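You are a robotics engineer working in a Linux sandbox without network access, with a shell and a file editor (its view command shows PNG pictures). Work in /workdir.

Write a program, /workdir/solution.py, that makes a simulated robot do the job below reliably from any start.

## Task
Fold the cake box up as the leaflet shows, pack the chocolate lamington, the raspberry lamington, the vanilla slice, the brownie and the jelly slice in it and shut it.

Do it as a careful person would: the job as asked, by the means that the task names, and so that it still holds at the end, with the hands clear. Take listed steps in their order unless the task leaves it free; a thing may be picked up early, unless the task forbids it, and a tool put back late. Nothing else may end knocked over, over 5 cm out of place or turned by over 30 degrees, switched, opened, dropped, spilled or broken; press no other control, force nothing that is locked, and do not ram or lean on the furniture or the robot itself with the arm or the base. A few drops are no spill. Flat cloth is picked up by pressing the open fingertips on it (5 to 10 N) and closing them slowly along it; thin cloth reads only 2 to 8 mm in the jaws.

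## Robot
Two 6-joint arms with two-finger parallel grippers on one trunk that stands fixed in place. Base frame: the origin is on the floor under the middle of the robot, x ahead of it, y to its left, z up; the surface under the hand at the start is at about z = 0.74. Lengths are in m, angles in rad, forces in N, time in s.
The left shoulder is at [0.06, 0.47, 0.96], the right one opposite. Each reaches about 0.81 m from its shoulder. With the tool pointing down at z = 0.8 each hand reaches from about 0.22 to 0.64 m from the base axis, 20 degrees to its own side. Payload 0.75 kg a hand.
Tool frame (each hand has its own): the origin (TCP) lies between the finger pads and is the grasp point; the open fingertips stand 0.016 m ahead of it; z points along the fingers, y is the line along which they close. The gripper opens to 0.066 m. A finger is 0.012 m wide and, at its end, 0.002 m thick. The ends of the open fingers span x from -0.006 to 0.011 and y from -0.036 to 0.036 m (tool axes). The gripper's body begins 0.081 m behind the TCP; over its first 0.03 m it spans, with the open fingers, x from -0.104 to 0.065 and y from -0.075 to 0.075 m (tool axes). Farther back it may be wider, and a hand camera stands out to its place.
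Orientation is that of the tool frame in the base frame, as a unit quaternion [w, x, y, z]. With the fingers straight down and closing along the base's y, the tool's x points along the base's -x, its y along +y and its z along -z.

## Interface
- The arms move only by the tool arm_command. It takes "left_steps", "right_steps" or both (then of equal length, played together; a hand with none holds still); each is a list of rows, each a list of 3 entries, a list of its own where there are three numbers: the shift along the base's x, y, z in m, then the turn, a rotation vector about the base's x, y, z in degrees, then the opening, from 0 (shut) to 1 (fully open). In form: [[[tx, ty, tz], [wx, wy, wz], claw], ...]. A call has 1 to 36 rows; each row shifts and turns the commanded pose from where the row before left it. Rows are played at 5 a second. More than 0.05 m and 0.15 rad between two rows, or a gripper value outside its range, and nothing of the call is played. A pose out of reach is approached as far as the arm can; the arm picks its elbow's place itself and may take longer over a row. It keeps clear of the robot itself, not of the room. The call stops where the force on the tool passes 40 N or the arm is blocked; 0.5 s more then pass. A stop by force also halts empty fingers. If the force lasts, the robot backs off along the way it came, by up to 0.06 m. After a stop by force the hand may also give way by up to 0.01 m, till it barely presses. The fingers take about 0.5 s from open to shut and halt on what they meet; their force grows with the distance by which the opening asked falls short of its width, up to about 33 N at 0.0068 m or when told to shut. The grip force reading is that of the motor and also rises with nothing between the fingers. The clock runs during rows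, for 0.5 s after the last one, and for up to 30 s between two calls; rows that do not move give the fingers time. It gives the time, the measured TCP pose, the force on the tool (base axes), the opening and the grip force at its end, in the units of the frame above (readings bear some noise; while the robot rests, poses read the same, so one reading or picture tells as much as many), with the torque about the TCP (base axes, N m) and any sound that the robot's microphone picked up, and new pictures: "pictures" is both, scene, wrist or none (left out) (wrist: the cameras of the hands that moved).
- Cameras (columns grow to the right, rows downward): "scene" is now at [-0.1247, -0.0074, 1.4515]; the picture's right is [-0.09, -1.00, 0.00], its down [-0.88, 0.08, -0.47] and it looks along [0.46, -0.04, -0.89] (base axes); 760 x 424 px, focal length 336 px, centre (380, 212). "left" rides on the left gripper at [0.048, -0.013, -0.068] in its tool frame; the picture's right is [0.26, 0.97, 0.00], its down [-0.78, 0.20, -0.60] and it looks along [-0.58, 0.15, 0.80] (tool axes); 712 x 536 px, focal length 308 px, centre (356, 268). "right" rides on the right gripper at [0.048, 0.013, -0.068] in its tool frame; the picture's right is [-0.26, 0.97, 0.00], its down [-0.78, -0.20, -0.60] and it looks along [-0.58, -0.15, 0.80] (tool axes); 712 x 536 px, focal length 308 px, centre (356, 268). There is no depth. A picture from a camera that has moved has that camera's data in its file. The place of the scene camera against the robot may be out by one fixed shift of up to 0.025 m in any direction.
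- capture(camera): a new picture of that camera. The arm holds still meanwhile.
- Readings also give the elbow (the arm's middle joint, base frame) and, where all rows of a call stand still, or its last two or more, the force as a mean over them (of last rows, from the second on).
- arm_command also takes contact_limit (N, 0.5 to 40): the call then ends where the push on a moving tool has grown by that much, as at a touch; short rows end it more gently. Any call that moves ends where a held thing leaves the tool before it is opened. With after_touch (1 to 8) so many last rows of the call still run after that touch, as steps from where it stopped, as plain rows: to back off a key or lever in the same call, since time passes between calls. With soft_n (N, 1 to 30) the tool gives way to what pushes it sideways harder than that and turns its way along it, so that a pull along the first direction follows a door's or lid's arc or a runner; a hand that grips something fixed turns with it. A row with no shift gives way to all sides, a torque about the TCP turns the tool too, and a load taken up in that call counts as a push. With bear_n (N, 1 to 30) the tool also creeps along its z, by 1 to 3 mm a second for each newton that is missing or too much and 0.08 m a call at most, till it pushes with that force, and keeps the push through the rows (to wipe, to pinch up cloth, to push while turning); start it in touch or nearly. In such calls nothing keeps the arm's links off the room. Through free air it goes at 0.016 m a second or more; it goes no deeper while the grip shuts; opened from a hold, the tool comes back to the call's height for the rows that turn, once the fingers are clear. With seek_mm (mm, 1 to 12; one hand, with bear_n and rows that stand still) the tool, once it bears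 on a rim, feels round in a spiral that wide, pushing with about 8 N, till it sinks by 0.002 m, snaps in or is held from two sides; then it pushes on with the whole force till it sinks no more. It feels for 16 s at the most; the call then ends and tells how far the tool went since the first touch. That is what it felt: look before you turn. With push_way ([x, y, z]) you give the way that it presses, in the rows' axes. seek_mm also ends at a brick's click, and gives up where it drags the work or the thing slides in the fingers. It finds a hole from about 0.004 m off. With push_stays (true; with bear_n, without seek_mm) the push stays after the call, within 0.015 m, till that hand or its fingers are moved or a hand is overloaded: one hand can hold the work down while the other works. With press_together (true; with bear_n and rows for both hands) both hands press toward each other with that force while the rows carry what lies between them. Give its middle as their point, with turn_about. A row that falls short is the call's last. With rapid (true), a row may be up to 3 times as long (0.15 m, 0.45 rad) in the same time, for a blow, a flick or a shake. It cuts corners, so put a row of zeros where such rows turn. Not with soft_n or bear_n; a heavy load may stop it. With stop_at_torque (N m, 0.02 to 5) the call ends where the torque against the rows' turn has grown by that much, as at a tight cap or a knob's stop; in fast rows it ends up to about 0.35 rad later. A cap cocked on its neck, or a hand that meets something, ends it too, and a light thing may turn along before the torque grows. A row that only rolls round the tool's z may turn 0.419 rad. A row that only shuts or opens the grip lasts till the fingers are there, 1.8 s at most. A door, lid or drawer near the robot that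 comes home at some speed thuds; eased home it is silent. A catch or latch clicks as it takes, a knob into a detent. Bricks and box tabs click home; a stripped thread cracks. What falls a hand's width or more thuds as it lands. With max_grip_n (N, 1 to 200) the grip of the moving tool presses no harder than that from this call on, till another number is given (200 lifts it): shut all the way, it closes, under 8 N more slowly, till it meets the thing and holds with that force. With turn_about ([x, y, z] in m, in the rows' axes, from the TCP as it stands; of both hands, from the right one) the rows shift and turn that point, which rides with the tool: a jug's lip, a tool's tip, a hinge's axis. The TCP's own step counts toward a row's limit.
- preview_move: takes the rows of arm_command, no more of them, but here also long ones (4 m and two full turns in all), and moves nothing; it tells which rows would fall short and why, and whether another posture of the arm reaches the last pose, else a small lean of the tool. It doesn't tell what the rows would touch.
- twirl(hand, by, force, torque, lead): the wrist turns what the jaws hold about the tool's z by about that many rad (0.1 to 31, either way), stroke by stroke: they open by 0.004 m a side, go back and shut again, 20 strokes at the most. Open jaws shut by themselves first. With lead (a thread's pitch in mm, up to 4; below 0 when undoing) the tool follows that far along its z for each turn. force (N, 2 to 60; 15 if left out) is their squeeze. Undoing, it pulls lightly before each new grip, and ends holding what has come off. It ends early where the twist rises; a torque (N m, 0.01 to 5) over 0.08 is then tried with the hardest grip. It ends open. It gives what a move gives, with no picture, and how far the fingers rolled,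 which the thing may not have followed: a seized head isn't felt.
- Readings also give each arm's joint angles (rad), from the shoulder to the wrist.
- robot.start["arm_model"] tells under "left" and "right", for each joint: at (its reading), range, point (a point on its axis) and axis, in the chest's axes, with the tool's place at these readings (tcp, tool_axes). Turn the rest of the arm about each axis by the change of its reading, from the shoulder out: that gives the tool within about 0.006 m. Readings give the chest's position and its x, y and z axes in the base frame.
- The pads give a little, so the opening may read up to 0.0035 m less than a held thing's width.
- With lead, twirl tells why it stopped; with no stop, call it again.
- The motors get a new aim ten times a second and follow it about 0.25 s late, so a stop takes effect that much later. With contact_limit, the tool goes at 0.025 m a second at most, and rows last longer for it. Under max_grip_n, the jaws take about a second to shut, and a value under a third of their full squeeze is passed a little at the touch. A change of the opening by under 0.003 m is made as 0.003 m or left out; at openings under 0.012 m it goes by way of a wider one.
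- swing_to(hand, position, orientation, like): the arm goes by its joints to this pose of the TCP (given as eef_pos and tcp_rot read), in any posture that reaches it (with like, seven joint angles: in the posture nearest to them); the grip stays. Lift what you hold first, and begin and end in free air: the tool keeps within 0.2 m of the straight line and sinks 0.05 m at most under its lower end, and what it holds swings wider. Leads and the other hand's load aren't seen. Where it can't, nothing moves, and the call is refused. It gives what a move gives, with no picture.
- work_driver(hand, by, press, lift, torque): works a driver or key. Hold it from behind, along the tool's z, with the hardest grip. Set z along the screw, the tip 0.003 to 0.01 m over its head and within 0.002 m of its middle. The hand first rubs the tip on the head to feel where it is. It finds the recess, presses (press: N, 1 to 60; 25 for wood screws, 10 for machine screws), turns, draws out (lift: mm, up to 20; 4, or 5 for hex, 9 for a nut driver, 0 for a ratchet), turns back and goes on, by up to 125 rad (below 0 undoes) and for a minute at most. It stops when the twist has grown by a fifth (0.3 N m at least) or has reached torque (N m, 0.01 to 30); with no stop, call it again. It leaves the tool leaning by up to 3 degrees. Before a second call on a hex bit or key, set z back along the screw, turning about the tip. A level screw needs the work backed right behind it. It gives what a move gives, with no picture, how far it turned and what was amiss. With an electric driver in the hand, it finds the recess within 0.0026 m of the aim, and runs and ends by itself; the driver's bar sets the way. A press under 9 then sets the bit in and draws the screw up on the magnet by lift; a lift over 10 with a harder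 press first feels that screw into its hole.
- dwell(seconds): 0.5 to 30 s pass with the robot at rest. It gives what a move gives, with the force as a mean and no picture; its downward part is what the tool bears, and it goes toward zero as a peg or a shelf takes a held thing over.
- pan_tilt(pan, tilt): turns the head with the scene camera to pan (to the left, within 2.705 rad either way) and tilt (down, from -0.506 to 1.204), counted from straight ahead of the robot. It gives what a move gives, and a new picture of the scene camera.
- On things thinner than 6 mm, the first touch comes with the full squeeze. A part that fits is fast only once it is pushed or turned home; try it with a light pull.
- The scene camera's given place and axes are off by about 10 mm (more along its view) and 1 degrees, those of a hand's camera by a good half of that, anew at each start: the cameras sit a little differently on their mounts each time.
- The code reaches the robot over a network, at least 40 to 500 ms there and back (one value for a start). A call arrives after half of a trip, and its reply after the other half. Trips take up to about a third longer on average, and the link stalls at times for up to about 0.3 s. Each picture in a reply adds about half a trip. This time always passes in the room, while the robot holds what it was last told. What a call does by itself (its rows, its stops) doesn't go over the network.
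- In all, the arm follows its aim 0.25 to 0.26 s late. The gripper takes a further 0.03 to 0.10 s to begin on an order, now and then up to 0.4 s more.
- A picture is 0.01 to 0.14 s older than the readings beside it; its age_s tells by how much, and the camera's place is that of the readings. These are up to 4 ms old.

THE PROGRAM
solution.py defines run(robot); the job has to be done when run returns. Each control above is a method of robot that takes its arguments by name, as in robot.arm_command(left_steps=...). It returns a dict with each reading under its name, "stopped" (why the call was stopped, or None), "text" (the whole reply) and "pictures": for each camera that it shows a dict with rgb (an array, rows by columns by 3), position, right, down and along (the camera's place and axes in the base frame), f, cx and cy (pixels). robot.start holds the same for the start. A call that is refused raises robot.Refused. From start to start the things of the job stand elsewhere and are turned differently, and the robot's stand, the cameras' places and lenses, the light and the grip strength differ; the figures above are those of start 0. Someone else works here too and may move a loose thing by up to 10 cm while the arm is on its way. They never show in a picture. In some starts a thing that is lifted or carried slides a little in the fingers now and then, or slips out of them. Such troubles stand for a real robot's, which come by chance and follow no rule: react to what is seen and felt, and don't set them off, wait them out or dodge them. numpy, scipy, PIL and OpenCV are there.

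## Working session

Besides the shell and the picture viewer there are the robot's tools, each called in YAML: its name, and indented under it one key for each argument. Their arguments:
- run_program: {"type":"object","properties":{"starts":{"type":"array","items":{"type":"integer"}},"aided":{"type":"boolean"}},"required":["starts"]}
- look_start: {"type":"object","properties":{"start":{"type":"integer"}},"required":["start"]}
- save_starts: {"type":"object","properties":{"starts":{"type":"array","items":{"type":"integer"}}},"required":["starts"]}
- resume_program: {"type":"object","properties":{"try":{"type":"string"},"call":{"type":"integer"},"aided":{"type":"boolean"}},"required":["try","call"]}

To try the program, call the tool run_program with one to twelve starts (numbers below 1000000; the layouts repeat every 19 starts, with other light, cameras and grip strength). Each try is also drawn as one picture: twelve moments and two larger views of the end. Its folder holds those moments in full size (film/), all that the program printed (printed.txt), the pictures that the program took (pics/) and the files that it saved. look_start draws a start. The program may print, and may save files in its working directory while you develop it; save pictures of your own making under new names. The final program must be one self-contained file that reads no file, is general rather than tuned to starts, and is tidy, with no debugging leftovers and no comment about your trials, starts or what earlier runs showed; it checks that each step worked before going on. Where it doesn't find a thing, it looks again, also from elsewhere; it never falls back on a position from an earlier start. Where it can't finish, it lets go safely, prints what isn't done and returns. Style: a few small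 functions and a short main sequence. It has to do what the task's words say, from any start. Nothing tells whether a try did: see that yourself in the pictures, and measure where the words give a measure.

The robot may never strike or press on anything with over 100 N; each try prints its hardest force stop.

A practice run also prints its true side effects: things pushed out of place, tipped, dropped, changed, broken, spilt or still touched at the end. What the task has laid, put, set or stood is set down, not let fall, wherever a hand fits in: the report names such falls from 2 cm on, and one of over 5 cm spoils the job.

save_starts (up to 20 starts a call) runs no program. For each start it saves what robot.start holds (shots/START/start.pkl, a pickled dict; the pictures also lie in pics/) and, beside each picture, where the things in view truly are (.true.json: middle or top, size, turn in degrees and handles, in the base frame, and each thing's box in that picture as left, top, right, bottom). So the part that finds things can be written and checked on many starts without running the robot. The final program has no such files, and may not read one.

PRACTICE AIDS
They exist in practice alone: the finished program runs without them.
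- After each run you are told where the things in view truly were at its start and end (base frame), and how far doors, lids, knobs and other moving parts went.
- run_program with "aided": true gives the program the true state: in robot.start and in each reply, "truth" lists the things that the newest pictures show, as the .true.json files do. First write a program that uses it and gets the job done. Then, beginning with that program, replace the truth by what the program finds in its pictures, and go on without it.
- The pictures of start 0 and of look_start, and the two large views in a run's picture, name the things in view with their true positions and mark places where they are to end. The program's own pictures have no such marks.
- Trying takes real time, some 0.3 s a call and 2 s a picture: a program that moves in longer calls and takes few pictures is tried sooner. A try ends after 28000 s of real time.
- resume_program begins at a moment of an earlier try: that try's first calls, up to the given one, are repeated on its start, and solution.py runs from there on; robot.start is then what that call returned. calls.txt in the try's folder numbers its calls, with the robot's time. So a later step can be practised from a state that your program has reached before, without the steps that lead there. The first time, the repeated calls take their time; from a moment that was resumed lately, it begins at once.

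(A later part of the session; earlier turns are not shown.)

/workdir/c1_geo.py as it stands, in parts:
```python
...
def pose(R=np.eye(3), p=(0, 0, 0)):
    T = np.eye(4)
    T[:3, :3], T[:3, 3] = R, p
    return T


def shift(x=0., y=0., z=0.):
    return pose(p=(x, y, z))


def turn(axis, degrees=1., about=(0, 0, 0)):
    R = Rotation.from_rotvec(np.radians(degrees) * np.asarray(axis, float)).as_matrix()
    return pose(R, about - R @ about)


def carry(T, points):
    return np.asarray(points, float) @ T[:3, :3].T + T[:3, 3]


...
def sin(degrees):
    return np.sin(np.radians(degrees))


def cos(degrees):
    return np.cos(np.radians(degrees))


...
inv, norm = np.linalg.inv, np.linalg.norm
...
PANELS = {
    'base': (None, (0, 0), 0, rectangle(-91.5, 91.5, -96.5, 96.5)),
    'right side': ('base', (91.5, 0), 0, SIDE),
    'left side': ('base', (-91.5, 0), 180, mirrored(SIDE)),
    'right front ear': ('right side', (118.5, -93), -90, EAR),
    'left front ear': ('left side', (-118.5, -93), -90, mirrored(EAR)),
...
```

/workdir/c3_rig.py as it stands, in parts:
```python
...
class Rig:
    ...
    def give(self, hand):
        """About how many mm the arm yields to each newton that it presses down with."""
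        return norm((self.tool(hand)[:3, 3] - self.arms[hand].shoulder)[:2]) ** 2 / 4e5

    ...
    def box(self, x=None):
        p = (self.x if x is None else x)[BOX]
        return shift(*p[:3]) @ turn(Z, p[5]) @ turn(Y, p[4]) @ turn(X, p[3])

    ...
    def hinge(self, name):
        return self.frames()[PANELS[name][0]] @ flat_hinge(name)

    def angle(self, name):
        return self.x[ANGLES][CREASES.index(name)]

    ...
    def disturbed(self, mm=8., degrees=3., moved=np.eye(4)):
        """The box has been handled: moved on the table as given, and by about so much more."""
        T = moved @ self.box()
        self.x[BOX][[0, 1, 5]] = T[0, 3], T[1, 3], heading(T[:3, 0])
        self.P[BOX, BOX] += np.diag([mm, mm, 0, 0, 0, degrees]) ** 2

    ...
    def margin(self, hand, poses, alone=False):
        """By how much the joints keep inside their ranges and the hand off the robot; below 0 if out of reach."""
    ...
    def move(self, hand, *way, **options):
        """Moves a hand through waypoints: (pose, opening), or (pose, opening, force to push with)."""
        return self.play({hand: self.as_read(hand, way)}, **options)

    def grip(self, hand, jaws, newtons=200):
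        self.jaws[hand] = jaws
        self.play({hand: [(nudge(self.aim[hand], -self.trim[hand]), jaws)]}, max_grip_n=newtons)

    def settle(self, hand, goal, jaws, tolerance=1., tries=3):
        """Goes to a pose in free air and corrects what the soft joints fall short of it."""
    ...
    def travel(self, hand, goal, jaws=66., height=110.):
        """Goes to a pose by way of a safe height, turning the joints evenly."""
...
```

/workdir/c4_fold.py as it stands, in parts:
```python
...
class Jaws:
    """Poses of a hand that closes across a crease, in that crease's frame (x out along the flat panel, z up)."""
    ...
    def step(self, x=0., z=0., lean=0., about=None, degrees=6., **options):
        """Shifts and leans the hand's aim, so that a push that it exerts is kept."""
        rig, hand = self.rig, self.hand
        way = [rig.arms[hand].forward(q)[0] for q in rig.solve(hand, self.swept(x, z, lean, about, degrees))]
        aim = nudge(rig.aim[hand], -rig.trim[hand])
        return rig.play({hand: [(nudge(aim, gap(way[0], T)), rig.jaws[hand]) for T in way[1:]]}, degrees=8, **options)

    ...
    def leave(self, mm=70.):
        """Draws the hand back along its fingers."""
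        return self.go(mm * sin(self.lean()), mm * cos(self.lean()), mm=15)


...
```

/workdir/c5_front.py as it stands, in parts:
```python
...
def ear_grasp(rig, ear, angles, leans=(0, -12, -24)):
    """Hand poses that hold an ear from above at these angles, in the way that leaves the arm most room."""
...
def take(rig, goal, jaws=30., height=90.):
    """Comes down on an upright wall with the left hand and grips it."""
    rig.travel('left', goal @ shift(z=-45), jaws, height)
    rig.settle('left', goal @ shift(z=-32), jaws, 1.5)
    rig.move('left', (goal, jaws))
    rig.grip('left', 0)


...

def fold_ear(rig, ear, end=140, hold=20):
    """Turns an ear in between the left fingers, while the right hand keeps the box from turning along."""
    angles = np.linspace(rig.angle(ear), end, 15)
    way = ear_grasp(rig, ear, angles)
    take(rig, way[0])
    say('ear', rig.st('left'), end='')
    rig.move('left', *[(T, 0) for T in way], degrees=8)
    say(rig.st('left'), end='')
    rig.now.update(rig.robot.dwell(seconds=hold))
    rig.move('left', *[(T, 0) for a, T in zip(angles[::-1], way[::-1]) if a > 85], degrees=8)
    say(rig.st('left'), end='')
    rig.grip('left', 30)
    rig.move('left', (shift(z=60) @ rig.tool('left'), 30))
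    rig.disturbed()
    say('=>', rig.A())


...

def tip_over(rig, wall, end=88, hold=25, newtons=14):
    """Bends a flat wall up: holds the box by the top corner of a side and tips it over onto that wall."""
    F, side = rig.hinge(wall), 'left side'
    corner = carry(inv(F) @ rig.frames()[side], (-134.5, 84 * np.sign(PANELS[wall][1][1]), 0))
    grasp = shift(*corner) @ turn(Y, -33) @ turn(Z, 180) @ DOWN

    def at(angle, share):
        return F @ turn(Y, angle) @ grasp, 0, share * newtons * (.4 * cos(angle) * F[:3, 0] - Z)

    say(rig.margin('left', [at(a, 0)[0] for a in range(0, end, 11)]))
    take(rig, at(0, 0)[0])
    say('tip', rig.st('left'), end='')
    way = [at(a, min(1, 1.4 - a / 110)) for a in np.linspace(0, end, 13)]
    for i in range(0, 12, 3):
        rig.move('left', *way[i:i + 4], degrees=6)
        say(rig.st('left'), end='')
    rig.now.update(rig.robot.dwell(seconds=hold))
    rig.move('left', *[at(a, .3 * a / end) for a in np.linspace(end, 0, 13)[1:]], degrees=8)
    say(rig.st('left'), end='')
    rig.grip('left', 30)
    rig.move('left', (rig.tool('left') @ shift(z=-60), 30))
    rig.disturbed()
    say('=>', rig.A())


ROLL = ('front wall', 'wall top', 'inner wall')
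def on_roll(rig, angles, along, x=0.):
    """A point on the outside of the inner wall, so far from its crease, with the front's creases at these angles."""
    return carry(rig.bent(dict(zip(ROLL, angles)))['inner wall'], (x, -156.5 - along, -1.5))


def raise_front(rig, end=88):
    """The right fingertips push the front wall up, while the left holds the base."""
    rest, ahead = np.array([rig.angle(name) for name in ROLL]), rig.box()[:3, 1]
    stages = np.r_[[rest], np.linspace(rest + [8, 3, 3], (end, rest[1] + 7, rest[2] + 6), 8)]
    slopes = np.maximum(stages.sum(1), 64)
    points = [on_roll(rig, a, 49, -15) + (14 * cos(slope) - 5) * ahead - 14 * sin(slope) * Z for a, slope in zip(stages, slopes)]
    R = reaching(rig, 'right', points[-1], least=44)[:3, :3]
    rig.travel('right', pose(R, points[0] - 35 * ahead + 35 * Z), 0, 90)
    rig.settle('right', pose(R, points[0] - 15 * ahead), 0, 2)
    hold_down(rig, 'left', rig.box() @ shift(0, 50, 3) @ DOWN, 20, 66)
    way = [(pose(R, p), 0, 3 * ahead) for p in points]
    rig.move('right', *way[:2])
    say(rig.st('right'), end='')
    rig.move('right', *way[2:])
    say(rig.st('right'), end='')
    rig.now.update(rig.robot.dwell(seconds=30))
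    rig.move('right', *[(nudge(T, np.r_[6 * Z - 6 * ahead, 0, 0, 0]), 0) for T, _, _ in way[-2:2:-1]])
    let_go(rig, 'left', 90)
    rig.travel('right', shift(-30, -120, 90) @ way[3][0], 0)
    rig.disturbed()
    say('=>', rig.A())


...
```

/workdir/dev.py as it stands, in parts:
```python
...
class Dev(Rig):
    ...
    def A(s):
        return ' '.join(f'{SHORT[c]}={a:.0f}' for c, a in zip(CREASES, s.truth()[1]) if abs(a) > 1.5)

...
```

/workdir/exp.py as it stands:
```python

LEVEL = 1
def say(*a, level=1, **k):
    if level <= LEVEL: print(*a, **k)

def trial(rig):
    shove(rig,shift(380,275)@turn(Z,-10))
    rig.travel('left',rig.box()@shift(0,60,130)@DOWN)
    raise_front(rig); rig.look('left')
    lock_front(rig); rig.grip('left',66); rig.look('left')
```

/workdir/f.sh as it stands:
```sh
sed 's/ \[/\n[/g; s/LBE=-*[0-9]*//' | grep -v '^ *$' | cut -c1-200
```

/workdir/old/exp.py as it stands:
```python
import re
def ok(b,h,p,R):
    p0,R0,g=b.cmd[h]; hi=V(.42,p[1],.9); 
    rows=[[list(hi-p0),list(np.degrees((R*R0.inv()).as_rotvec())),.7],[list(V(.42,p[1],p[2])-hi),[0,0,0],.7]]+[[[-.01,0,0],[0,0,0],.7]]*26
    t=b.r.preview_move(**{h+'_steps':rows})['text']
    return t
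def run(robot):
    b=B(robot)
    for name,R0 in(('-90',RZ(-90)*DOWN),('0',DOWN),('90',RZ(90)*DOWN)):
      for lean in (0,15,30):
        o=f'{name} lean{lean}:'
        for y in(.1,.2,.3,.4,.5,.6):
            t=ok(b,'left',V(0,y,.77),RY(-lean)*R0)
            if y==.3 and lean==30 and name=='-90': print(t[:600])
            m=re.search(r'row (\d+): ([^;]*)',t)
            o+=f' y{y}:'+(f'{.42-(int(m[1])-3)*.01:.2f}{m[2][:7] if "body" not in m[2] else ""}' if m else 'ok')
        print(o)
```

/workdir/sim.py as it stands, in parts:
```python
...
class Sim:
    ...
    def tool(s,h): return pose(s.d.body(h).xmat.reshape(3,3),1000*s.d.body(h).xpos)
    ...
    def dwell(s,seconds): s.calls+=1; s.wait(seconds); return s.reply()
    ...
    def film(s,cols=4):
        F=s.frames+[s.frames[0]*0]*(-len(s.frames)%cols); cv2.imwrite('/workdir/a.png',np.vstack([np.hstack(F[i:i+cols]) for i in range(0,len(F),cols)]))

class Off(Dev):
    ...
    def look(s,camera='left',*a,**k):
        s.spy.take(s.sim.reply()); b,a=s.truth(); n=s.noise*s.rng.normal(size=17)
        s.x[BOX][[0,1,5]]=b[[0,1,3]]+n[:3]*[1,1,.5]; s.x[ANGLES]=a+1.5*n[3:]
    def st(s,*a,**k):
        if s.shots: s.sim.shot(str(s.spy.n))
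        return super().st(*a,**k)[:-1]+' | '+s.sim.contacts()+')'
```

View /workdir/start0/pics/000_scene.png

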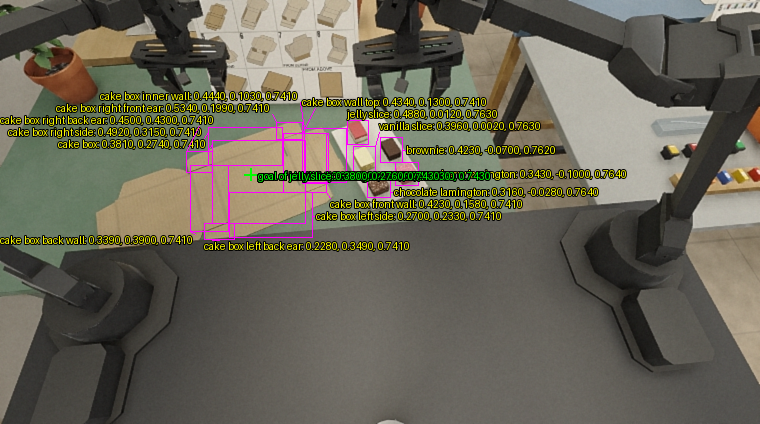

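```bash
cd /workdir; cp c5_front.py old/c5_ctx6.py; python3 - <<'E'
s=open('c5_front.py').read()
a=s.index('def fold_ear'); b=s.index('def tip_over')
s=s[:a]+'''def fold_ear(rig, ear, end=140, hold=20, tilt=7, lift=2):
    """Turns an ear in between the fingers. The hand bears the box's far end down, so that it does not turn along."""
    angles = np.linspace(rig.angle(ear), end, 15)
    way = ear_grasp(rig, ear, angles)
    take(rig, way[0])
    say('ear', rig.st('left'), end='')
    bear = shift(z=lift) @ turn(rig.box()[:3, 0], tilt * np.sign(PANELS[ear][1][1]), way[0][:3, 3])
    for i in range(0, 15, 5):
        rig.move('left', *[(bear @ T, 0) for T in way[i:i + 5]], degrees=8)
        say(rig.st('left'), end='')
    rig.now.update(rig.robot.dwell(seconds=hold))
    rig.move('left', *[(T, 0) for a, T in zip(angles[::-1], way[::-1]) if a > 85], degrees=8)
    say(rig.st('left'), end='')
    rig.grip('left', 30)
    rig.move('left', (shift(z=60) @ rig.tool('left'), 30))
    rig.disturbed()
    say('=>', rig.A())


'''+s[b:]
a=s.index('def raise_front')
s=s[:a]+'''def crease_top(rig, low=28, end=-55, hold=20):
    """Takes the wall top between the fingertips, with the inner wall deep in the jaws, and bends it over."""
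    hand, start = Jaws(rig, lambda: rig.hinge('front wall'), camera_side=(-1, 0, 0)), rig.angle('front wall')

    def at(wall, lean, jaws=0., back=0., push=0.):
        x, z = 53 * cos(wall) + (back + 1) * sin(lean), 1.5 + 53 * sin(wall) + (back + 1) * cos(lean)
        return *hand.at(x, z, lean, jaws), -push * Z

    rig.travel('left', *at(start, 90 - start, 40, 85)[:2])
    rig.look('left')
    start = rig.angle('front wall')
    rig.settle('left', *at(start, 90 - start, 30, 66)[:2])
    rig.settle('left', *at(start, 90 - start, 30)[:2])
    rig.grip('left', 0)
    say('top', rig.st('left'), end='')
    for way in np.linspace((start, 90 - start, 0, 0, 4), (low, end, 0, 0, 6), 15).reshape(3, 5, 5):
        rig.move('left', *[at(*a) for a in way], degrees=7)
        say(rig.st('left'), end='')
    rig.now.update(rig.robot.dwell(seconds=hold))
    rig.move('left', *[at(*a) for a in np.linspace((low, end), (start, -15), 7)[1:]], degrees=7)
    say(rig.st('left'), end='')
    rig.grip('left', 40)
    hand.leave(80)
    rig.disturbed()
    say('=>', rig.A())


def lock_front(rig):
    """Rolls the inner wall over the ears and down, with the other finger behind the front wall, and squeezes it home."""
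    hand = Jaws(rig, lambda: rig.hinge('front wall'), camera_side=(-1, 0, 0))
    rest, ahead = np.array([rig.angle(name) for name in ROLL]), rig.box()[:3, 1]

    def at(angles, off=0., along=38, newtons=0.):
        slope = sum(angles) - 180
        x, _, z = carry(inv(hand.F), on_roll(rig, angles, along)) + (off + 2.4 * max(0, -sin(slope))) * np.array([-sin(slope), 0, cos(slope)])
        lean = 14 * cos(slope) if slope > 0 else 14
        jaws = 66 if slope < 0 else min(66, (1.5 + 12 * cos(slope) ** 2 + 53 * cos(angles[0]) - x) / cos(lean))
        return *hand.at(x, z, lean, jaws, -1), newtons * (-Z + (.2 - max(0, slope) / 110) * ahead)

    rig.travel('left', *at(rest, 14, 70)[:2])
    rig.settle('left', *at(rest, 8)[:2], tries=1)
    say('lock', rig.st('left'), end='')
    level = (86, 90, 4)
    rig.move('left', *[at(a, newtons=n) for a, n in zip(np.linspace(rest, level, 8), np.linspace(1, 5, 8))], mm=6)
    say(rig.st('left'), end='')
    rig.move('left', *[at(a, newtons=8) for a in np.linspace(level, (90, 90, 40), 5)], mm=5)
    say(rig.st('left'), end='')
    rig.move('left', *[at(a, newtons=8) for a in np.linspace((90, 90, 40), (90, 90, 90), 6)[1:]], mm=5)
    say(rig.st('left'), end='')
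    rig.grip('left', 0)
    say(rig.st('left'), end='')
    hand.step(z=-12 * rig.give('left'))
    say(rig.st('left'), end='')
    rig.grip('left', 36)
    hand.leave(70)
    rig.disturbed()
    say('=>', rig.A())
'''
open('c5_front.py','w').write(s)
E
cat > t1.py <<'E'
exec(open('sim.py').read()); exec(open('exp.py').read())
for tilt,lift,pad in ((0,0,4.8),(7,2,4.8),(7,2,2.5),(10,3,2.5)):
    sim=Sim((380,380,0),dict(RS=83,LS=82,LBE=-10),pad=pad,k=1.1); rig=Off(sim)
    print('\n',tilt,lift,pad)
    for e in ('right front ear','left front ear'):
        fold_ear(rig,e,tilt=tilt,lift=lift); rig.look()
E
python3 t1.py | sh f.sh
```

```text
 0 0 4.8
[-34, -28, -25, 33, 29, 23]
ear 
[5](94,-134,30 w2 g33 F-1,1,5 b2,-2,0 y0 RS=90 LS=79  | Lf+1/RFE:34 Lf-1/RFE:34)
[6](70,-124,37 w2 g33 F3,-1,1 b49,26,0 y-25 RS=90 LS=79 RFE=14 LBE=-10 | Lf+1/RFE:38 Lf-1/RFE:33)
[7](58,-98,36 w2 g33 F11,-6,-1 b56,27,-0 y-28 RS=91 LS=79 RFE=61 LBE=-10 | FW/RFE:3 Lf+1/RFE:33 Lf-1/RFE:33)
[8](70,-72,36 w2 g33 F-13,4,12 b56,27,-0 y-29 RS=91 LS=79 RFE=112 LBE=-10 | base/RFE:2 Lf+1/RFE:32 Lf-1/RFE:34)
[10](56,-95,36 w2 g33 F-12,6,12 b61,32,0 y-32 RS=91 LS=79 RFE=58 LBE=-10 | FW/RFE:2 Lf+1/RFE:33 Lf-1/RFE:33)=> RS=88 LS=79 RFE=58 LBE=-10
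[37, 38, 29, -38, -28, -23]
ear 
[17](-97,-133,30 w2 g33 F-3,-0,10 b-5,-2,-0 y-1 RS=83 LS=90 RFE=58  | Lf+1/LFE:30 Lf-1/LFE:35)
[18](-68,-123,31 w2 g33 F-6,-1,10 b-20,16,1 y11 RS=82 LS=90 RFE=58 LFE=27 LBE=-10 | Lf+1/LFE:34 Lf-1/LFE:30)
[19](-56,-97,31 w2 g33 F-10,-3,10 b-35,20,0 y18 RS=82 LS=91 RFE=58 LFE=72 LBE=-10 | Lf+1/LFE:32 Lf-1/LFE:34)
[20](-70,-61,32 w2 g33 F6,2,-3 b-90,45,0 y45 RS=82 LS=88 RFE=58 LFE=95 LBE=-10 | Lf+1/LFE:35 Lf-1/LFE:37)
[22](-57,-91,31 w2 g33 F4,1,3 b-112,29,0 y67 RS=82 LS=90 RFE=58 LFE=22 LBE=-10 | Lf+1/LFE:24 Lf-1/LFE:28)=> RS=82 LS=85 RFE=58 LFE=47 LBE=-10
 7 2 4.8
[-34, -28, -25, 33, 29, 23]
ear 
[5](94,-134,30 w2 g33 F-1,1,5 b2,-2,0 y0 RS=90 LS=79  | Lf+1/RFE:34 Lf-1/RFE:34)
[6](69,-126,35 w2 g33 F6,-3,-2 b35,15,0 y-19 RS=95 LS=78 RFE=20 LBE=-10 | FW/RFE:2 Lf+1/RFE:33 Lf-1/RFE:34)
[7](57,-103,35 w3 g33 F11,-6,-0 b37,18,0 y-21 RS=91 LS=78 RFE=67 LBE=-10 | FW/RFE:9 Lf+1/RFE:32 Lf-1/RFE:34)
[8](70,-80,34 w3 g33 F-13,2,16 b38,18,-0 y-21 RS=91 LS=78 RFE=118 LBE=-10 | base/RFE:3 Lf+1/RFE:32 Lf-1/RFE:34)
[10](55,-99,33 w1 g33 F-6,2,7 b57,31,-0 y-39 RS=91 LS=79 RFE=49 LBE=-10 | Lf+1/RFE:43 Lf-1/RFE:34)=> RS=88 LS=79 RFE=53 LBE=-10
[20, 36, -101, -30, -22, -18]
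ear 
[17](-95,-134,30 w2 g33 F-1,-0,10 b-4,-1,0 y-0 RS=85 LS=90 RFE=54  | Lf+1/LFE:33 Lf-1/LFE:34)
[18](-72,-125,31 w2 g33 F-1,0,4 b-21,10,0 y9 RS=82 LS=95 RFE=54 LFE=29 LBE=-10 | FW/LFE:8 Lf+1/LFE:33 Lf-1/LFE:34)
[19](-59,-110,32 w7 g33 F-0,-2,13 b-19,14,2 y11 RS=83 LS=95 RFE=55 LFE=50 LBE=-10 FW=-5 WT=4 | FW/LFE:38 Lf+1/LFE:30 Lf-1/LFE:41)
[20](-65,-74,28 w4 g33 F-6,-9,26 b-19,14,-0 y12 RS=83 LS=91 RFE=55 LFE=119 LBE=-10 | base/LFE:15 Lf+1/LFE:32 Lf-1/LFE:34)
[22](-57,-94,31 w1 g33 F6,2,-5 b-80,36,0 y48 RS=83 LS=89 RFE=57 LFE=42 LBE=-10 | Lf+1/LFE:26 Lf-1/LFE:29)=> RS=83 LS=86 RFE=57 LFE=53 LBE=-10
 7 2 2.5
[-34, -28, -25, 33, 29, 23]
ear 
[5](94,-133,30 w2 g33 F-0,0,5 b2,-1,0 y0 RS=90 LS=82  | Lf+1/RFE:31 Lf-1/RFE:30)
[6](69,-126,34 w2 g33 F10,-5,-5 b12,4,3 y-4 RS=94 LS=82 RFE=34 LBE=-10 FW=-2 | FW/RFE:1 Lf+1/RFE:33 Lf-1/RFE:33)
[7](54,-97,30 w3 g33 F10,-5,-4 b16,8,0 y-8 RS=91 LS=82 RFE=82 LBE=-10 | FW/RFE:4 Lf+1/RFE:33 Lf-1/RFE:34)
[8](69,-67,30 w3 g33 F-14,4,14 b17,8,-0 y-8 RS=91 LS=82 RFE=132 LBE=-10 | Lf+1/RFE:32 Lf-1/RFE:34)
[10](56,-92,31 w2 g33 F-10,5,6 b23,18,-0 y-12 RS=88 LS=82 RFE=78 LBE=-10 | Lf+1/RFE:35 Lf-1/RFE:36)=> RS=88 LS=82 RFE=78 LBE=-10
[29, 33, 31, -68, -49, -38]
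ear 
[17](-95,-133,30 w3 g33 F-0,1,9 b-2,-1,1 y-0 RS=87 LS=90 RFE=78  | Lf+1/LFE:33 Lf-1/LFE:33)
[18](-69,-125,31 w2 g33 F-9,3,8 b-10,4,1 y3 RS=86 LS=94 RFE=78 LFE=35 LBE=-10 FW=-2 | FW/LFE:2 Lf+1/LFE:35 Lf-1/LFE:35)
[19](-57,-99,30 w3 g33 F-1,-2,15 b-11,4,-0 y3 RS=86 LS=91 RFE=78 LFE=80 LBE=-10 | FW/LFE:17 Lf+1/LFE:32 Lf-1/LFE:34)
[20](-70,-70,30 w4 g33 F6,-4,11 b-15,3,-0 y3 RS=87 LS=92 RFE=78 LFE=125 LBE=-10 | base/LFE:19 Lf+1/LFE:34 Lf-1/LFE:33)
[22](-55,-93,30 w2 g33 F-10,4,8 b-34,23,-0 y17 RS=87 LS=90 RFE=79 LFE=73 RBE=2 LBE=-12 | Lf+1/LFE:33 Lf-1/LFE:33)=> RS=87 LS=87 RFE=79 LFE=73 RBE=2 LBE=-12
 10 3 2.5
[-34, -28, -25, 33, 29, 23]
ear 
[5](94,-133,30 w2 g33 F-0,0,5 b2,-1,0 y0 RS=90 LS=82  | Lf+1/RFE:31 Lf-1/RFE:30)
[6](68,-127,34 w2 g33 F11,-5,-5 b11,2,3 y-4 RS=96 LS=82 RFE=35 LBE=-10 FW=-3 | FW/RFE:2 Lf+1/RFE:33 Lf-1/RFE:33)
[7](52,-109,34 w6 g33 F11,-7,-0 b11,7,3 y-7 RS=94 LS=82 RFE=64 LBE=-10 FW=-7 WT=3 IW=3 | FW/RFE:19 Lf+1/RFE:35 Lf-1/RFE:38 BW/RBE:2)
[8](68,-80,30 w3 g33 F-13,1,15 b17,-5,-0 y-8 RS=91 LS=82 RFE=133 LBE=-10 | base/RFE:2 Lf+1/RFE:32 Lf-1/RFE:35)
[10](56,-90,31 w2 g33 F-11,6,5 b69,38,1 y-34 RS=87 LS=82 RFE=57 LBE=-10 | Lf+1/RFE:33 Lf-1/RFE:33)=> RS=87 LS=82 RFE=61 LBE=-10
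[38, 39, 30, -34, -25, -21]
ear 
[17](-94,-133,30 w2 g33 F-1,-1,10 b-2,-0,1 y-0 RS=86 LS=90 RFE=61  | Lf+1/LFE:33 Lf-1/LFE:33)
[18](-68,-124,32 w2 g33 F-9,-4,8 b-9,3,2 y3 RS=85 LS=96 RFE=61 LFE=36 LBE=-10 FW=-3 | FW/LFE:2 Lf+1/LFE:32 Lf-1/LFE:32)
[19](-51,-114,33 w9 g33 F-13,-10,23 b-3,8,3 y5 RS=85 LS=97 RFE=61 LFE=52 LBE=-10 FW=-8 WT=5 IW=2 | BW/RBE:3 FW/LFE:29 Lf+1/LFE:33 Lf-1/LFE:43)
[20](-56,-85,30 w4 g33 F1,-8,22 b-9,-4,-0 y10 RS=85 LS=92 RFE=62 LFE=128 LBE=-10 | base/LFE:10 Lf+1/LFE:30 Lf-1/LFE:36)
[22](-55,-91,30 w2 g33 F10,3,-3 b-21,17,0 y11 RS=86 LS=91 RFE=64 LFE=79 RBE=2 LBE=-12 | FW/LFE:1 Lf+1/LFE:30 Lf-1/LFE:31)=> RS=86 LS=87 RFE=64 LFE=77 RBE=2 LBE=-12
```

```bash
cd /workdir; python3 - <<'E'
s=open('c5_front.py').read()
a=s.index('def fold_ear'); b=s.index('def tip_over')
s=s[:a]+'''def fold_ear(rig, ear, end=132, hold=20, newtons=9):
    """Works the jaws like a compass: one fingertip pins the box down, the other sweeps the ear in."""
    sx, sy = np.sign(PANELS[ear][1])

    def at(angle, flip, push=0., off=0., up=0.):
        """The sweeping tip stands at this angle from the ear's flat place."""
        r, z = np.interp(angle, (0, 130), (28, 33)), np.interp(angle, (50, 130), (12, 27))
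        pin, tip = (carry(rig.box(), (sx * (91.5 + off - v), sy * (93 + u), z + up))
                    for u, v, z in ((24, 63, 3), (r * cos(angle), r * sin(angle), z)))
        y = flip * (tip - pin) / norm(tip - pin)
        x = np.cross(Z, y) / norm(y[:2])
        return pose(np.c_[x, y, np.cross(x, y)], (pin + tip) / 2), min(66, norm(tip - pin)), -push * Z

    angles = np.linspace(-4, end, 14)
    flip = max((1, -1), key=lambda flip: rig.margin('left', [at(a, flip)[0] for a in angles[::4]]))
    say(flip, rig.margin('left', [at(a, flip)[0] for a in angles[::4]]))
    rig.travel('left', *at(-4, flip, 0, 22, 80)[:2])
    rig.look('left')
    rig.settle('left', *at(-4, flip, 0, 22, 55)[:2], tolerance=2)
    rig.settle('left', *at(-4, flip, 0, 10, 10)[:2], tries=1)
    rig.move('left', at(-4, flip, 0, 0, 6), at(-4, flip), at(-4, flip, newtons), mm=4)
    say('ear', rig.st('left'), end='')
    for i in range(0, 14, 5):
        rig.move('left', *[at(a, flip, newtons) for a in angles[i:i + 5]])
        say(rig.st('left'), end='')
    rig.now.update(rig.robot.dwell(seconds=hold))
    rig.move('left', *[at(a, flip, newtons / 2) for a in np.linspace(end, 48, 7)], at(48, flip, up=75))
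    rig.disturbed()
    say('=>', rig.A())


'''+s[b:]
open('c5_front.py','w').write(s)
E
cat > t1.py <<'E'
exec(open('sim.py').read()); exec(open('exp.py').read())
sim=Sim((380,380,0),dict(RS=83,LS=82,LBE=-10),pad=3.5,k=1.1); rig=Off(sim)
for e in ('right front ear','left front ear'):
    fold_ear(rig,e); rig.look()
tip_over(rig,'front wall'); rig.look()
sim.zoom=1.3; sim.centre=(370,270,70); sim.view=(90,0); rig.shots=True
sim.centre=rig.hinge('front wall')[:3,3]+60*Z
crease_top(rig); rig.look(); sim.centre=rig.hinge('front wall')[:3,3]+60*Z; lock_front(rig); print(sim.peak); sim.film(4)
E
python3 t1.py | sh f.sh
```

```text
1 37.93323839004529
ear 
[5](61,-119,8 w66 g1 F0,0,15 b-4,1,-0 y-1 RS=83 LS=82 RFE=2  | Lf-1/FW:9)
[6](52,-118,10 w47 g6 F12,-7,3 b-5,1,1 y-1 RS=101 LS=82 RFE=23 LBE=-10 FW=-4 WT=3 | FW/RFE:5 Lf+1/RFE:9 BW/RBE:1 Lf-1/FW:14)
[7](45,-106,12 w43 g1 F-7,7,16 b-38,12,0 y-2 RS=96 LS=82 RFE=9 LBE=-10 | WT/RFE:1 Lf+1/RFE:2 Lf-1/FW:9)
[8](49,-95,16 w64 g2 F-1,0,6 b-38,12,-0 y-2 RS=87 LS=82 RFE=8 LBE=-10 | Lf+1/RS:2 Lf-1/FW:9)=> RS=86 LS=82 RFE=8 LBE=-10
1 25.008269763465705
ear 
[15](-62,-119,8 w65 g1 F-1,0,19 b5,1,-0 y1 RS=85 LS=82 RFE=8 LFE=2  | Lf-1/FW:10)
[16](-53,-118,10 w48 g10 F-13,6,24 b5,-0,1 y1 RS=85 LS=103 RFE=8 LFE=19 LBE=-10 FW=-4 WT=2 | FW/LFE:8 Lf+1/LFE:15 Lf-1/FW:22)
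[17](-57,-120,15 w44 g3 F-13,5,22 b9,0,3 y0 RS=85 LS=118 RFE=8 LFE=16 LBE=-10 FW=-8 WT=5 IW=2 | base/LFE:43 BW/RBE:2 FW/LFE:38 WT/LFE:20 Lf+1/LFE:11 Lf-1/FW:16)
[18](-58,-107,16 w65 g1 F5,-8,4 b18,4,0 y1 RS=84 LS=102 RFE=8 LFE=7 LBE=-10 WT=2 | Lf+1/LS:3 FW/LFE:1 WT/LFE:3 Lf-1/FW:8)=> RS=84 LS=89 RFE=8 LFE=6 LBE=-10 WT=2
6.379717651730203
tip 
[24](-92,-84,45 w3 g33 F-0,1,13 b-0,0,-0 y-0 RS=84 LS=90 RFE=8 LFE=6  WT=2 | Lf+1/LS:33 Lf-1/LS:33)
[25](-98,-106,44 w3 g33 F-7,5,6 b-9,-21,1 y1 RS=84 LS=90 RFE=8 LFE=6 LBE=-10 | Lf+1/LS:33 Lf-1/LS:33)
[26](-95,-107,42 w3 g33 F-9,15,28 b-9,-22,0 y1 RS=84 LS=94 RFE=8 LFE=6 LBE=-10 | Lf+1/LS:35 Lf-1/LS:31)
[27](-94,-107,41 w3 g33 F-10,18,30 b-8,-23,0 y1 RS=84 LS=95 RFE=8 LFE=6 LBE=-10 | Lf+1/LS:36 Lf-1/LS:30 WT/LFE:2)
[28](-93,-112,41 w3 g33 F-10,21,34 b-6,-27,1 y1 RS=84 LS=94 RFE=8 LFE=6 LBE=-10 | Lf+1/LS:36 Lf-1/LS:30 FW/LFE:1 WT/LFE:2)
[30](-93,-84,44 w3 g33 F0,-1,12 b1,-3,3 y-2 RS=84 LS=89 RFE=8 LFE=4 LBE=-10 IW=2 | Lf+1/LS:33 Lf-1/LS:33)=> RS=84 LS=89 RFE=8 LFE=4 LBE=-10
[33] left hand out of reach
[ -63.1   70.4 -202.8   31.1   14.2   10.2]
[34] left hand out of reach
[ -76.6   72.5 -206.6   33.    16.3   12.8]
[35] left hand out of reach
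[-20.6  31.7 -72.3   9.6   6.3   0. ]
top 
[36](21,-180,71 w0 g14 F0,-0,0 b-0,-0,0 y-0 RS=84 LS=89 RFE=8 LFE=4  | ) 
[37] left hand out of reach
[ -4.2   6.4 -12.5   1.7   1.1  -0. ]
[37](-6,-151,9 w0 g14 F-4,6,3 b-0,-0,0 y-0 RS=84 LS=89 RFE=8 LFE=4  | )
[38](-3,-145,17 w0 g14 F9,-6,-7 b-0,-0,0 y-0 RS=84 LS=89 RFE=8 LFE=4 LBE=-10 | )
[39](-7,-138,19 w0 g14 F-8,0,10 b-0,-0,0 y-0 RS=84 LS=89 RFE=8 LFE=4 LBE=-10 | )
[41](0,-150,3 w0 g14 F-8,4,8 b0,-0,0 y0 RS=84 LS=89 RFE=8 LFE=4 LBE=-10 | Lf-1/FW:4)=> RS=84 LS=89 RFE=8 LFE=4 LBE=-10
[46] force stop
lock 
[46](-2,-256,7 w66 g0 F1,-1,0 b-0,0,0 y-0 RS=84 LS=89 RFE=8 LFE=4  | Lf-1/table:1)
[48](-2,-82,46 w60 g0 F-1,-0,7 b-0,0,0 y-0 RS=84 LS=89 RFE=8 LFE=4 LBE=-10 | )
[49](-6,-89,22 w46 g0 F-0,-0,8 b-0,0,0 y-0 RS=84 LS=89 RFE=8 LFE=4 LBE=-10 | )
[50](-8,-111,14 w10 g0 F9,-5,-7 b-0,0,0 y-0 RS=84 LS=89 RFE=8 LFE=4 LBE=-10 | )
[51](-8,-111,14 w0 g14 F9,-5,-7 b-0,0,0 y-0 RS=84 LS=89 RFE=8 LFE=4 LBE=-10 | )
[52](-6,-112,14 w0 g14 F4,-3,1 b-0,0,0 y-0 RS=84 LS=89 RFE=8 LFE=4 LBE=-10 | )=> RS=84 LS=89 RFE=8 LFE=4 LBE=-10
{'left link2/right f+1': (30, 33), 'left rail/table': (35, 37)}
```

```bash
cd /workdir; python3 - <<'E'
s=open('c5_front.py').read()
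s=s.replace("np.interp(angle, (50, 130), (12, 27))","np.interp(angle, (30, 80, 130), (8, 12, 27))")
s=s.replace("""        return pose(np.c_[x, y, np.cross(x, y)], (pin + tip) / 2), min(66, norm(tip - pin)), -push * Z
""","""        lean = turn(Y, flip * sx * sy * np.interp(angle, (90, 130), (24, 8)))
        return pose(np.c_[x, y, np.cross(x, y)], (pin + tip) / 2 + Z) @ lean, min(66, norm(tip - pin)), -push * Z
""")
open('c5_front.py','w').write(s)
E
cat > t1.py <<'E'
exec(open('sim.py').read()); exec(open('exp.py').read())
sim=Sim((380,380,0),dict(RS=83,LS=82,LBE=-10),pad=3.5,k=1.1); rig=Off(sim)
for e in ('right front ear','left front ear'):
    fold_ear(rig,e); rig.look(); print(rig.tool('left')[:3,2])
if rig.angle('left front ear')<60: sys.exit()
tip_over(rig,'front wall'); rig.look()
sim.zoom=1.3; sim.centre=(370,270,70); sim.view=(90,0); rig.shots=True
sim.centre=rig.hinge('front wall')[:3,3]+60*Z
crease_top(rig); rig.look(); sim.centre=rig.hinge('front wall')[:3,3]+60*Z; lock_front(rig); print(sim.peak); sim.film(4)
E
python3 t1.py | sh f.sh
```

```text
-1 37.81040814001076
ear 
[5](61,-119,7 w65 g1 F1,0,16 b-3,0,-0 y-0 RS=83 LS=82  | Lf+1/FW:9)
[6](52,-115,9 w47 g7 F12,-2,2 b-13,4,1 y1 RS=102 LS=81 RFE=13 LBE=-10 FW=-2 | Lf-1/RS:2 FW/RFE:2 WT/RFE:2 Lf-1/RFE:6 Lf+1/FW:14)
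[7](45,-104,11 w41 g0 F9,-3,-2 b-48,9,-0 y5 RS=110 LS=80 LBE=-10 | Lf-1/RS:2 Lf+1/FW:4)
[8](49,-93,16 w64 g1 F-7,7,15 b-49,8,0 y5 RS=92 LS=80 LBE=-10 | Lf-1/RS:2 Lf+1/FW:7)=> RS=84 LS=80 LBE=-10
[ 0.2 -0.4 -0.9]
1 21.230672837302563
ear 
[15](-62,-119,7 w65 g2 F-1,1,21 b4,0,-0 y1 RS=84 LS=81 LFE=2  | Lf-1/FW:12)
[16](-54,-120,10 w47 g7 F-12,5,28 b7,-1,1 y-0 RS=84 LS=106 LFE=16 LBE=-10 FW=-4 WT=3 | Lf+1/LS:5 FW/LFE:12 WT/LFE:2 Lf+1/LFE:5 Lf-1/FW:10)
[17](-49,-111,11 w41 g1 F-11,4,16 b44,-2,0 y-5 RS=84 LS=111 LBE=-10 | Lf+1/LS:2 Lf-1/FW:8)
[18](-52,-100,16 w64 g1 F6,-7,1 b45,-2,0 y-5 RS=84 LS=92 LBE=-10 | Lf+1/LS:1 Lf-1/FW:8)=> RS=84 LS=88 LBE=-10
[-0.1 -0.4 -0.9]
```

```bash
cd /workdir; sed -i 's/lean = turn(Y, flip \* sx \* sy/lean = turn(Y, -flip * sx * sy/' c5_front.py; python3 t1.py | sh f.sh
```

```text
1 26.322120867253105
ear 
[5](61,-119,7 w65 g0 F0,0,15 b-3,0,-0 y-1 RS=83 LS=82 RFE=2  | Lf-1/FW:10)
[6](51,-117,7 w46 g2 F11,-8,2 b-3,0,-0 y-1 RS=87 LS=82 RFE=41 LBE=-10 | Lf+1/RFE:3 Lf-1/FW:10)
[7](43,-105,11 w41 g2 F-11,9,16 b-2,-0,0 y-1 RS=83 LS=82 RFE=100 LBE=-10 | Lf+1/RFE:2 Lf-1/FW:10)
[8](45,-94,16 w64 g2 F9,-7,2 b-3,-1,-0 y-1 RS=70 LS=82 RFE=131 LBE=-10 | Lf+1/RFE:2 Lf-1/FW:6)=> RS=73 LS=82 RFE=79 LBE=-10
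[ 0.1  0.4 -0.9]
-1 34.670350272523635
ear 
[15](-61,-119,7 w65 g1 F-2,2,16 b4,1,-0 y1 RS=73 LS=82 RFE=79 LFE=2  | Lf+1/FW:10)
[16](-51,-117,7 w46 g1 F-9,8,16 b3,1,-0 y1 RS=73 LS=86 RFE=79 LFE=37 LBE=-10 | Lf-1/LFE:3 Lf+1/FW:12)
[17](-43,-105,11 w41 g2 F5,-5,5 b3,0,-0 y1 RS=73 LS=82 RFE=79 LFE=100 LBE=-10 | Lf-1/LFE:2 Lf+1/FW:10)
[18](-45,-94,16 w64 g2 F8,-7,1 b3,-0,-0 y1 RS=73 LS=71 RFE=79 LFE=132 LBE=-10 | Lf-1/LFE:2 Lf+1/FW:5)=> RS=73 LS=72 RFE=79 LFE=79 LBE=-10
[-0.1  0.4 -0.9]
13.956838514936123
tip 
[24](-99,-84,44 w3 g33 F-4,2,10 b-8,3,0 y2 RS=73 LS=86 RFE=79 LFE=79  | Lf+1/LS:32 Lf-1/LS:34)
[25](-101,-99,46 w3 g33 F-8,13,26 b-15,2,26 y6 RS=73 LS=84 RFE=79 LFE=79 LBE=-10 FW=16 BW=-3 | Lf+1/LS:32 Lf-1/LS:34)
[26](-101,-122,41 w3 g33 F-6,10,20 b-12,-23,68 y6 RS=73 LS=80 RFE=79 LFE=79 LBE=-10 FW=45 BW=-3 | Lf+1/LS:32 Lf-1/LS:35)
[27](-100,-136,29 w3 g33 F-4,9,16 b-9,-56,90 y7 RS=73 LS=79 RFE=82 LFE=85 LBE=-10 FW=69 BW=-2 | Lf+1/LS:32 Lf-1/LS:34)
[28](-100,-143,14 w3 g33 F-4,7,15 b-10,-90,100 y8 RS=72 LS=79 RFE=90 LFE=90 LBE=-10 FW=91 | Lf+1/LS:32 Lf-1/LS:34)
[30](-103,-83,45 w3 g33 F-0,3,17 b-10,1,4 y-0 RS=72 LS=90 RFE=81 LFE=88 LBE=-10 FW=50 BW=-3 | Lf+1/LS:33 Lf-1/LS:33)=> RS=72 LS=84 RFE=81 LFE=83 LBE=-10 FW=50
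top 
[39](0,-131,44 w3 g33 F0,-1,5 b0,1,0 y0 RS=72 LS=84 RFE=81 LFE=83  FW=49 | Lf+1/WT:33 Lf-1/WT:33)
[40](-1,-130,43 w3 g33 F6,-7,3 b-0,2,-0 y-0 RS=72 LS=83 RFE=81 LFE=83 LBE=-10 FW=50 WT=13 IW=7 | Lf+1/WT:36 Lf-1/WT:29 Lf-1/IW:3)
[41](-1,-136,37 w4 g33 F1,-1,10 b-0,2,0 y-0 RS=72 LS=83 RFE=81 LFE=83 LBE=-10 FW=39 WT=57 IW=9 | Lf+1/WT:34 Lf-1/WT:31 Lf-1/IW:3) 
[42] force stop
[42](-1,-139,32 w4 g33 F1,2,0 b-0,2,1 y-0 RS=72 LS=83 RFE=81 LFE=83  FW=33 WT=88 IW=10 | Lf+1/FW:24 Lf+1/WT:46 Lf-1/WT:35 Lf-1/IW:3)
[44](0,-133,44 w3 g33 F0,-0,-7 b-3,-3,0 y1 RS=72 LS=83 RFE=81 LFE=83 LBE=-10 FW=50 WT=54 IW=2 | Lf+1/WT:33 Lf-1/WT:33)=> RS=72 LS=83 RFE=81 LFE=83 LBE=-10 FW=50 WT=51 IW=2
lock 
[49](0,-165,82 w66 g0 F9,-10,-3 b-0,-0,0 y-0 RS=72 LS=83 RFE=81 LFE=83  FW=50 WT=51 IW=2 | )
[50](-3,-83,55 w61 g1 F-3,-1,20 b-0,32,-0 y-0 RS=78 LS=83 RFE=103 LFE=92 LBE=-10 FW=65 WT=85 IW=12 | IW/RFE:4 IW/LFE:3 Lf+1/IW:13) 
[51] force stop
[51](-4,-75,50 w49 g1 F-1,-0,2 b-0,32,-0 y-0 RS=87 LS=89 RFE=103 LFE=93  FW=66 WT=91 IW=15 | IW/RFE:1 Lf+1/IW:7) 
[52] force stop
[52](-3,-72,52 w41 g1 F-1,-0,2 b-0,32,-0 y-0 RS=88 LS=89 RFE=98 LFE=91  FW=65 WT=91 IW=16 | Lf+1/IW:7)
[53](-3,-72,53 w15 g33 F-1,-1,4 b-0,32,-0 y-0 RS=90 LS=90 RFE=93 LFE=91 LBE=-10 FW=75 WT=92 IW=12 | IW/RFE:3 IW/LFE:3 Lf-1/FW:32 Lf+1/IW:32)
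[54](-3,-73,53 w15 g33 F-4,1,11 b-0,32,-0 y-0 RS=90 LS=90 RFE=92 LFE=90 LBE=-10 FW=74 WT=93 IW=12 | IW/RFE:2 IW/LFE:5 Lf-1/FW:32 Lf+1/IW:35)=> RS=85 LS=84 RFE=84 LFE=84 LBE=-10 FW=54 WT=54 IW=4
{'left d405/LS': (1, 30)}
```

View /workdir/a.png

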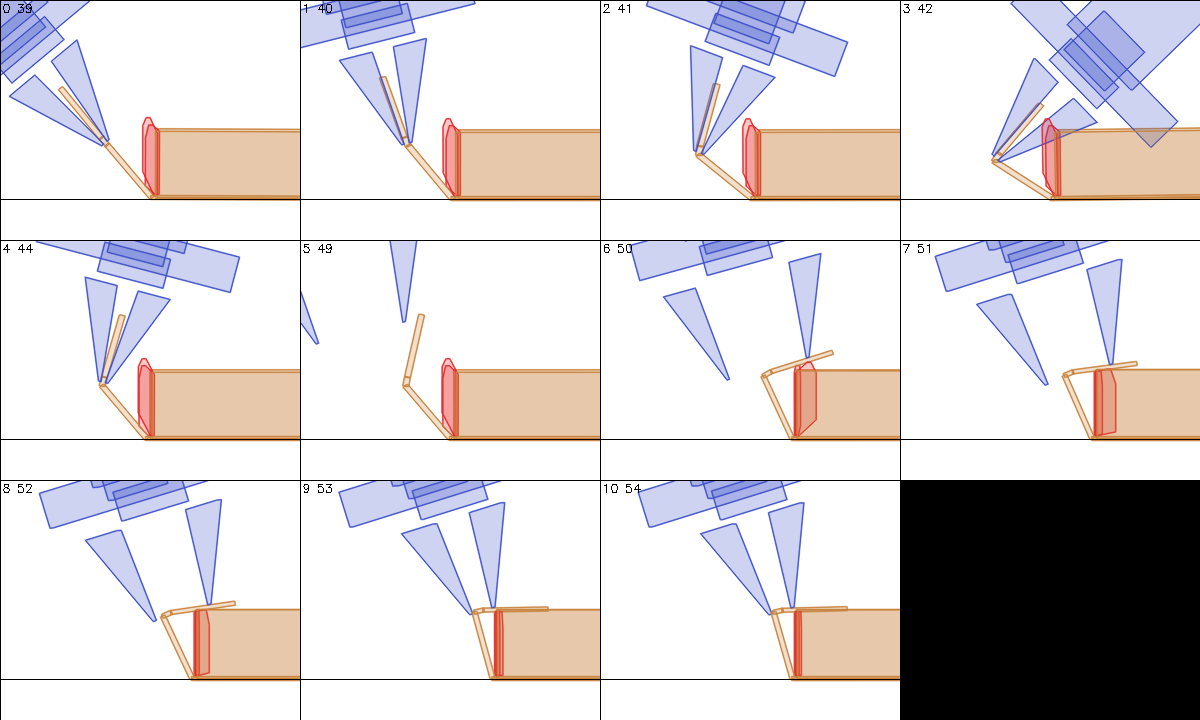

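```bash
cd /workdir; cat > t2.py <<'E'
exec(open('sim.py').read()); exec(open('exp.py').read())
def sweep(rig,drag,level,along=44):
    hand = Jaws(rig, lambda: rig.hinge('front wall'), camera_side=(-1, 0, 0))
    rest, ahead = np.array([rig.angle(name) for name in ROLL]), rig.box()[:3, 1]
    def at(angles, off=0., along=along, newtons=0.,d=0):
        slope = sum(angles) - 180
        x, _, z = carry(inv(hand.F), on_roll(rig, angles, along)) + (off + 2.4 * max(0, -sin(slope))) * np.array([-sin(slope), 0, cos(slope)])
        lean = 14 * cos(slope) if slope > 0 else 14
        jaws = 66 if slope < 0 else min(66, (1.5 + 12 * cos(slope) ** 2 + 53 * cos(angles[0]) - x) / cos(lean))
        return *hand.at(x-d, z, lean, jaws, -1), newtons * (-Z + (.2 - max(0, slope) / 110) * ahead)
    rig.travel('left', *at(rest, 14, 70)[:2]); rig.settle('left', *at(rest, 8)[:2], tries=1)
    for a,u in zip(np.linspace(rest, level, 7),np.linspace(0,1,7)):
        rig.move('left',at(a,newtons=4*u,d=drag*u),mm=6); say(rig.st('left'),end='')
    for a in np.linspace(level, (90, 90, 90), 6)[1:]:
        rig.move('left',at(a,newtons=8,d=drag),mm=6); say(rig.st('left'),end='')
    rig.grip('left', 0); say(rig.st('left'))
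for fw,wt,drag in eval(sys.argv[1]):
    sim=Sim((380,380,0),dict(RS=85,LS=85,RFE=80,LFE=80,FW=fw,WT=wt),pad=3.5); rig=Off(sim); print(fw,wt,drag)
    sim.zoom=1.3; sim.view=(90,0); rig.shots=True; sim.centre=rig.hinge('front wall')[:3,3]+[0,20,60]
    sweep(rig,drag,(86,86,8))
sim.film(4)
E
python3 t2.py '[(50,35,30),(50,55,30)]' | sh f.sh
```

```text
50 35 30
[4](0,-173,86 w66 g0 F10,-10,-3 b0,0,-0 y0 RS=82 LS=82 RFE=82 LFE=82 FW=49 WT=35 | )
[5](-0,-150,89 w66 g0 F10,-10,-3 b-1,19,-0 y-0 RS=82 LS=82 RFE=82 LFE=82 FW=50 WT=35 | )
[6](-1,-126,88 w66 g0 F10,-9,-3 b-1,42,-0 y-0 RS=82 LS=82 RFE=82 LFE=82 FW=51 WT=35 IW=2 | )
[7](-1,-103,83 w66 g0 F10,-8,-4 b-1,64,-0 y0 RS=82 LS=82 RFE=82 LFE=82 FW=51 WT=36 IW=2 | )
[8](-1,-82,74 w66 g0 F10,-8,-4 b-1,86,-0 y0 RS=82 LS=82 RFE=82 LFE=82 FW=52 WT=36 IW=2 | )
[9](-1,-64,61 w66 g0 F-1,-1,7 b-1,106,-0 y0 RS=82 LS=82 RFE=82 LFE=82 FW=51 WT=36 IW=2 | )
[10](-1,-50,47 w66 g0 F-1,-1,7 b-1,122,-0 y0 RS=82 LS=82 RFE=82 LFE=82 FW=51 WT=36 IW=2 | )
[11](-3,-51,31 w63 g0 F-0,-1,7 b-1,124,-0 y0 RS=82 LS=82 RFE=82 LFE=82 FW=51 WT=36 IW=2 | )
[12](-5,-56,21 w54 g0 F-0,-0,7 b-1,124,-0 y0 RS=82 LS=82 RFE=82 LFE=82 FW=51 WT=36 IW=2 | )
[13](-6,-63,13 w40 g0 F-0,-1,7 b-1,124,-0 y0 RS=82 LS=82 RFE=82 LFE=82 FW=51 WT=36 IW=2 | )
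[14](-7,-71,8 w25 g0 F1,-1,6 b-1,124,-0 y0 RS=82 LS=82 RFE=82 LFE=82 FW=51 WT=36 IW=2 | )
[15](-8,-81,9 w10 g0 F9,-5,-7 b-1,124,-0 y0 RS=82 LS=82 RFE=82 LFE=82 FW=50 WT=36 IW=2 | )
[16](-8,-81,9 w0 g14 F9,-5,-7 b-1,124,-0 y0 RS=82 LS=82 RFE=82 LFE=82 FW=50 WT=36 IW=2 | )
50 55 30
[4](-0,-156,86 w66 g0 F10,-9,-3 b-0,-0,-0 y-0 RS=82 LS=82 RFE=82 LFE=82 FW=49 WT=55 | )
[5](-2,-138,86 w66 g0 F9,-9,-3 b-0,11,-0 y-0 RS=82 LS=82 RFE=82 LFE=82 FW=50 WT=56 IW=2 | Lf+1/IW:1)
[6](-2,-119,84 w66 g0 F9,-9,-2 b-1,13,-0 y-0 RS=82 LS=82 RFE=83 LFE=83 FW=57 WT=63 IW=4 | Lf+1/IW:2)
[7](-2,-99,78 w66 g0 F9,-9,-2 b-1,13,-0 y-0 RS=81 LS=81 RFE=85 LFE=85 FW=66 WT=69 IW=5 | Lf+1/IW:2)
[8](-2,-83,71 w66 g0 F9,-9,-2 b-1,13,-0 y-0 RS=80 LS=80 RFE=88 LFE=88 FW=76 WT=71 IW=7 | IW/RFE:2 IW/LFE:2 Lf+1/IW:3)
[9](-2,-68,61 w66 g0 F-1,-2,11 b-1,13,-0 y-0 RS=83 LS=83 RFE=105 LFE=105 FW=87 WT=72 IW=8 | IW/RFE:4 IW/LFE:4 Lf+1/IW:4)
[10](-2,-62,52 w66 g1 F-0,-4,15 b-1,13,-0 y-0 RS=86 LS=86 RFE=113 LFE=113 FW=92 WT=73 IW=12 | FW/RFE:3 IW/RFE:11 FW/LFE:3 IW/LFE:11 Lf+1/IW:9)
[11](-2,-62,40 w63 g0 F-0,-4,21 b-1,13,-0 y-0 RS=91 LS=91 RFE=111 LFE=111 FW=91 WT=79 IW=23 | base/RFE:6 base/LFE:5 FW/RFE:6 IW/RFE:16 FW/LFE:6 IW/LFE:20 Lf+1/IW:14)
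[12](-2,-60,36 w54 g2 F-4,-2,33 b-0,13,-0 y-0 RS=91 LS=91 RFE=109 LFE=109 FW=91 WT=65 IW=46 | base/RFE:8 base/LFE:8 FW/RFE:8 IW/RFE:35 FW/LFE:8 IW/LFE:34 Lf+1/IW:23)
[13](-2,-63,29 w43 g16 F-5,1,36 b-0,13,-0 y-0 RS=91 LS=91 RFE=103 LFE=102 FW=91 WT=45 IW=82 | base/RFE:23 base/LFE:18 FW/RFE:6 IW/RFE:44 FW/LFE:6 IW/LFE:35 Lf-1/FW:15 Lf+1/IW:23)
[14](-4,-71,12 w25 g2 F0,-0,13 b-2,15,-0 y-0 RS=89 LS=89 RFE=90 LFE=90 FW=88 WT=82 IW=78 | WT/RFE:2 IW/RFE:2 WT/LFE:2 IW/LFE:2 Lf-1/FW:2 Lf+1/IW:4)  CLICK
[15](-8,-80,8 w10 g0 F0,-0,8 b-3,13,-0 y-0 RS=90 LS=90 RFE=90 LFE=90 FW=90 WT=90 IW=90 | WT/RFE:2 WT/LFE:1)
[16](-8,-80,8 w9 g33 F0,-0,7 b-2,13,0 y-0 RS=90 LS=90 RFE=90 LFE=90 FW=90 WT=90 IW=91 | FW/RFE:1 WT/RFE:2 IW/RFE:14 FW/LFE:1 WT/LFE:1 IW/LFE:15 Lf-1/FW:33 Lf+1/IW:33)
```

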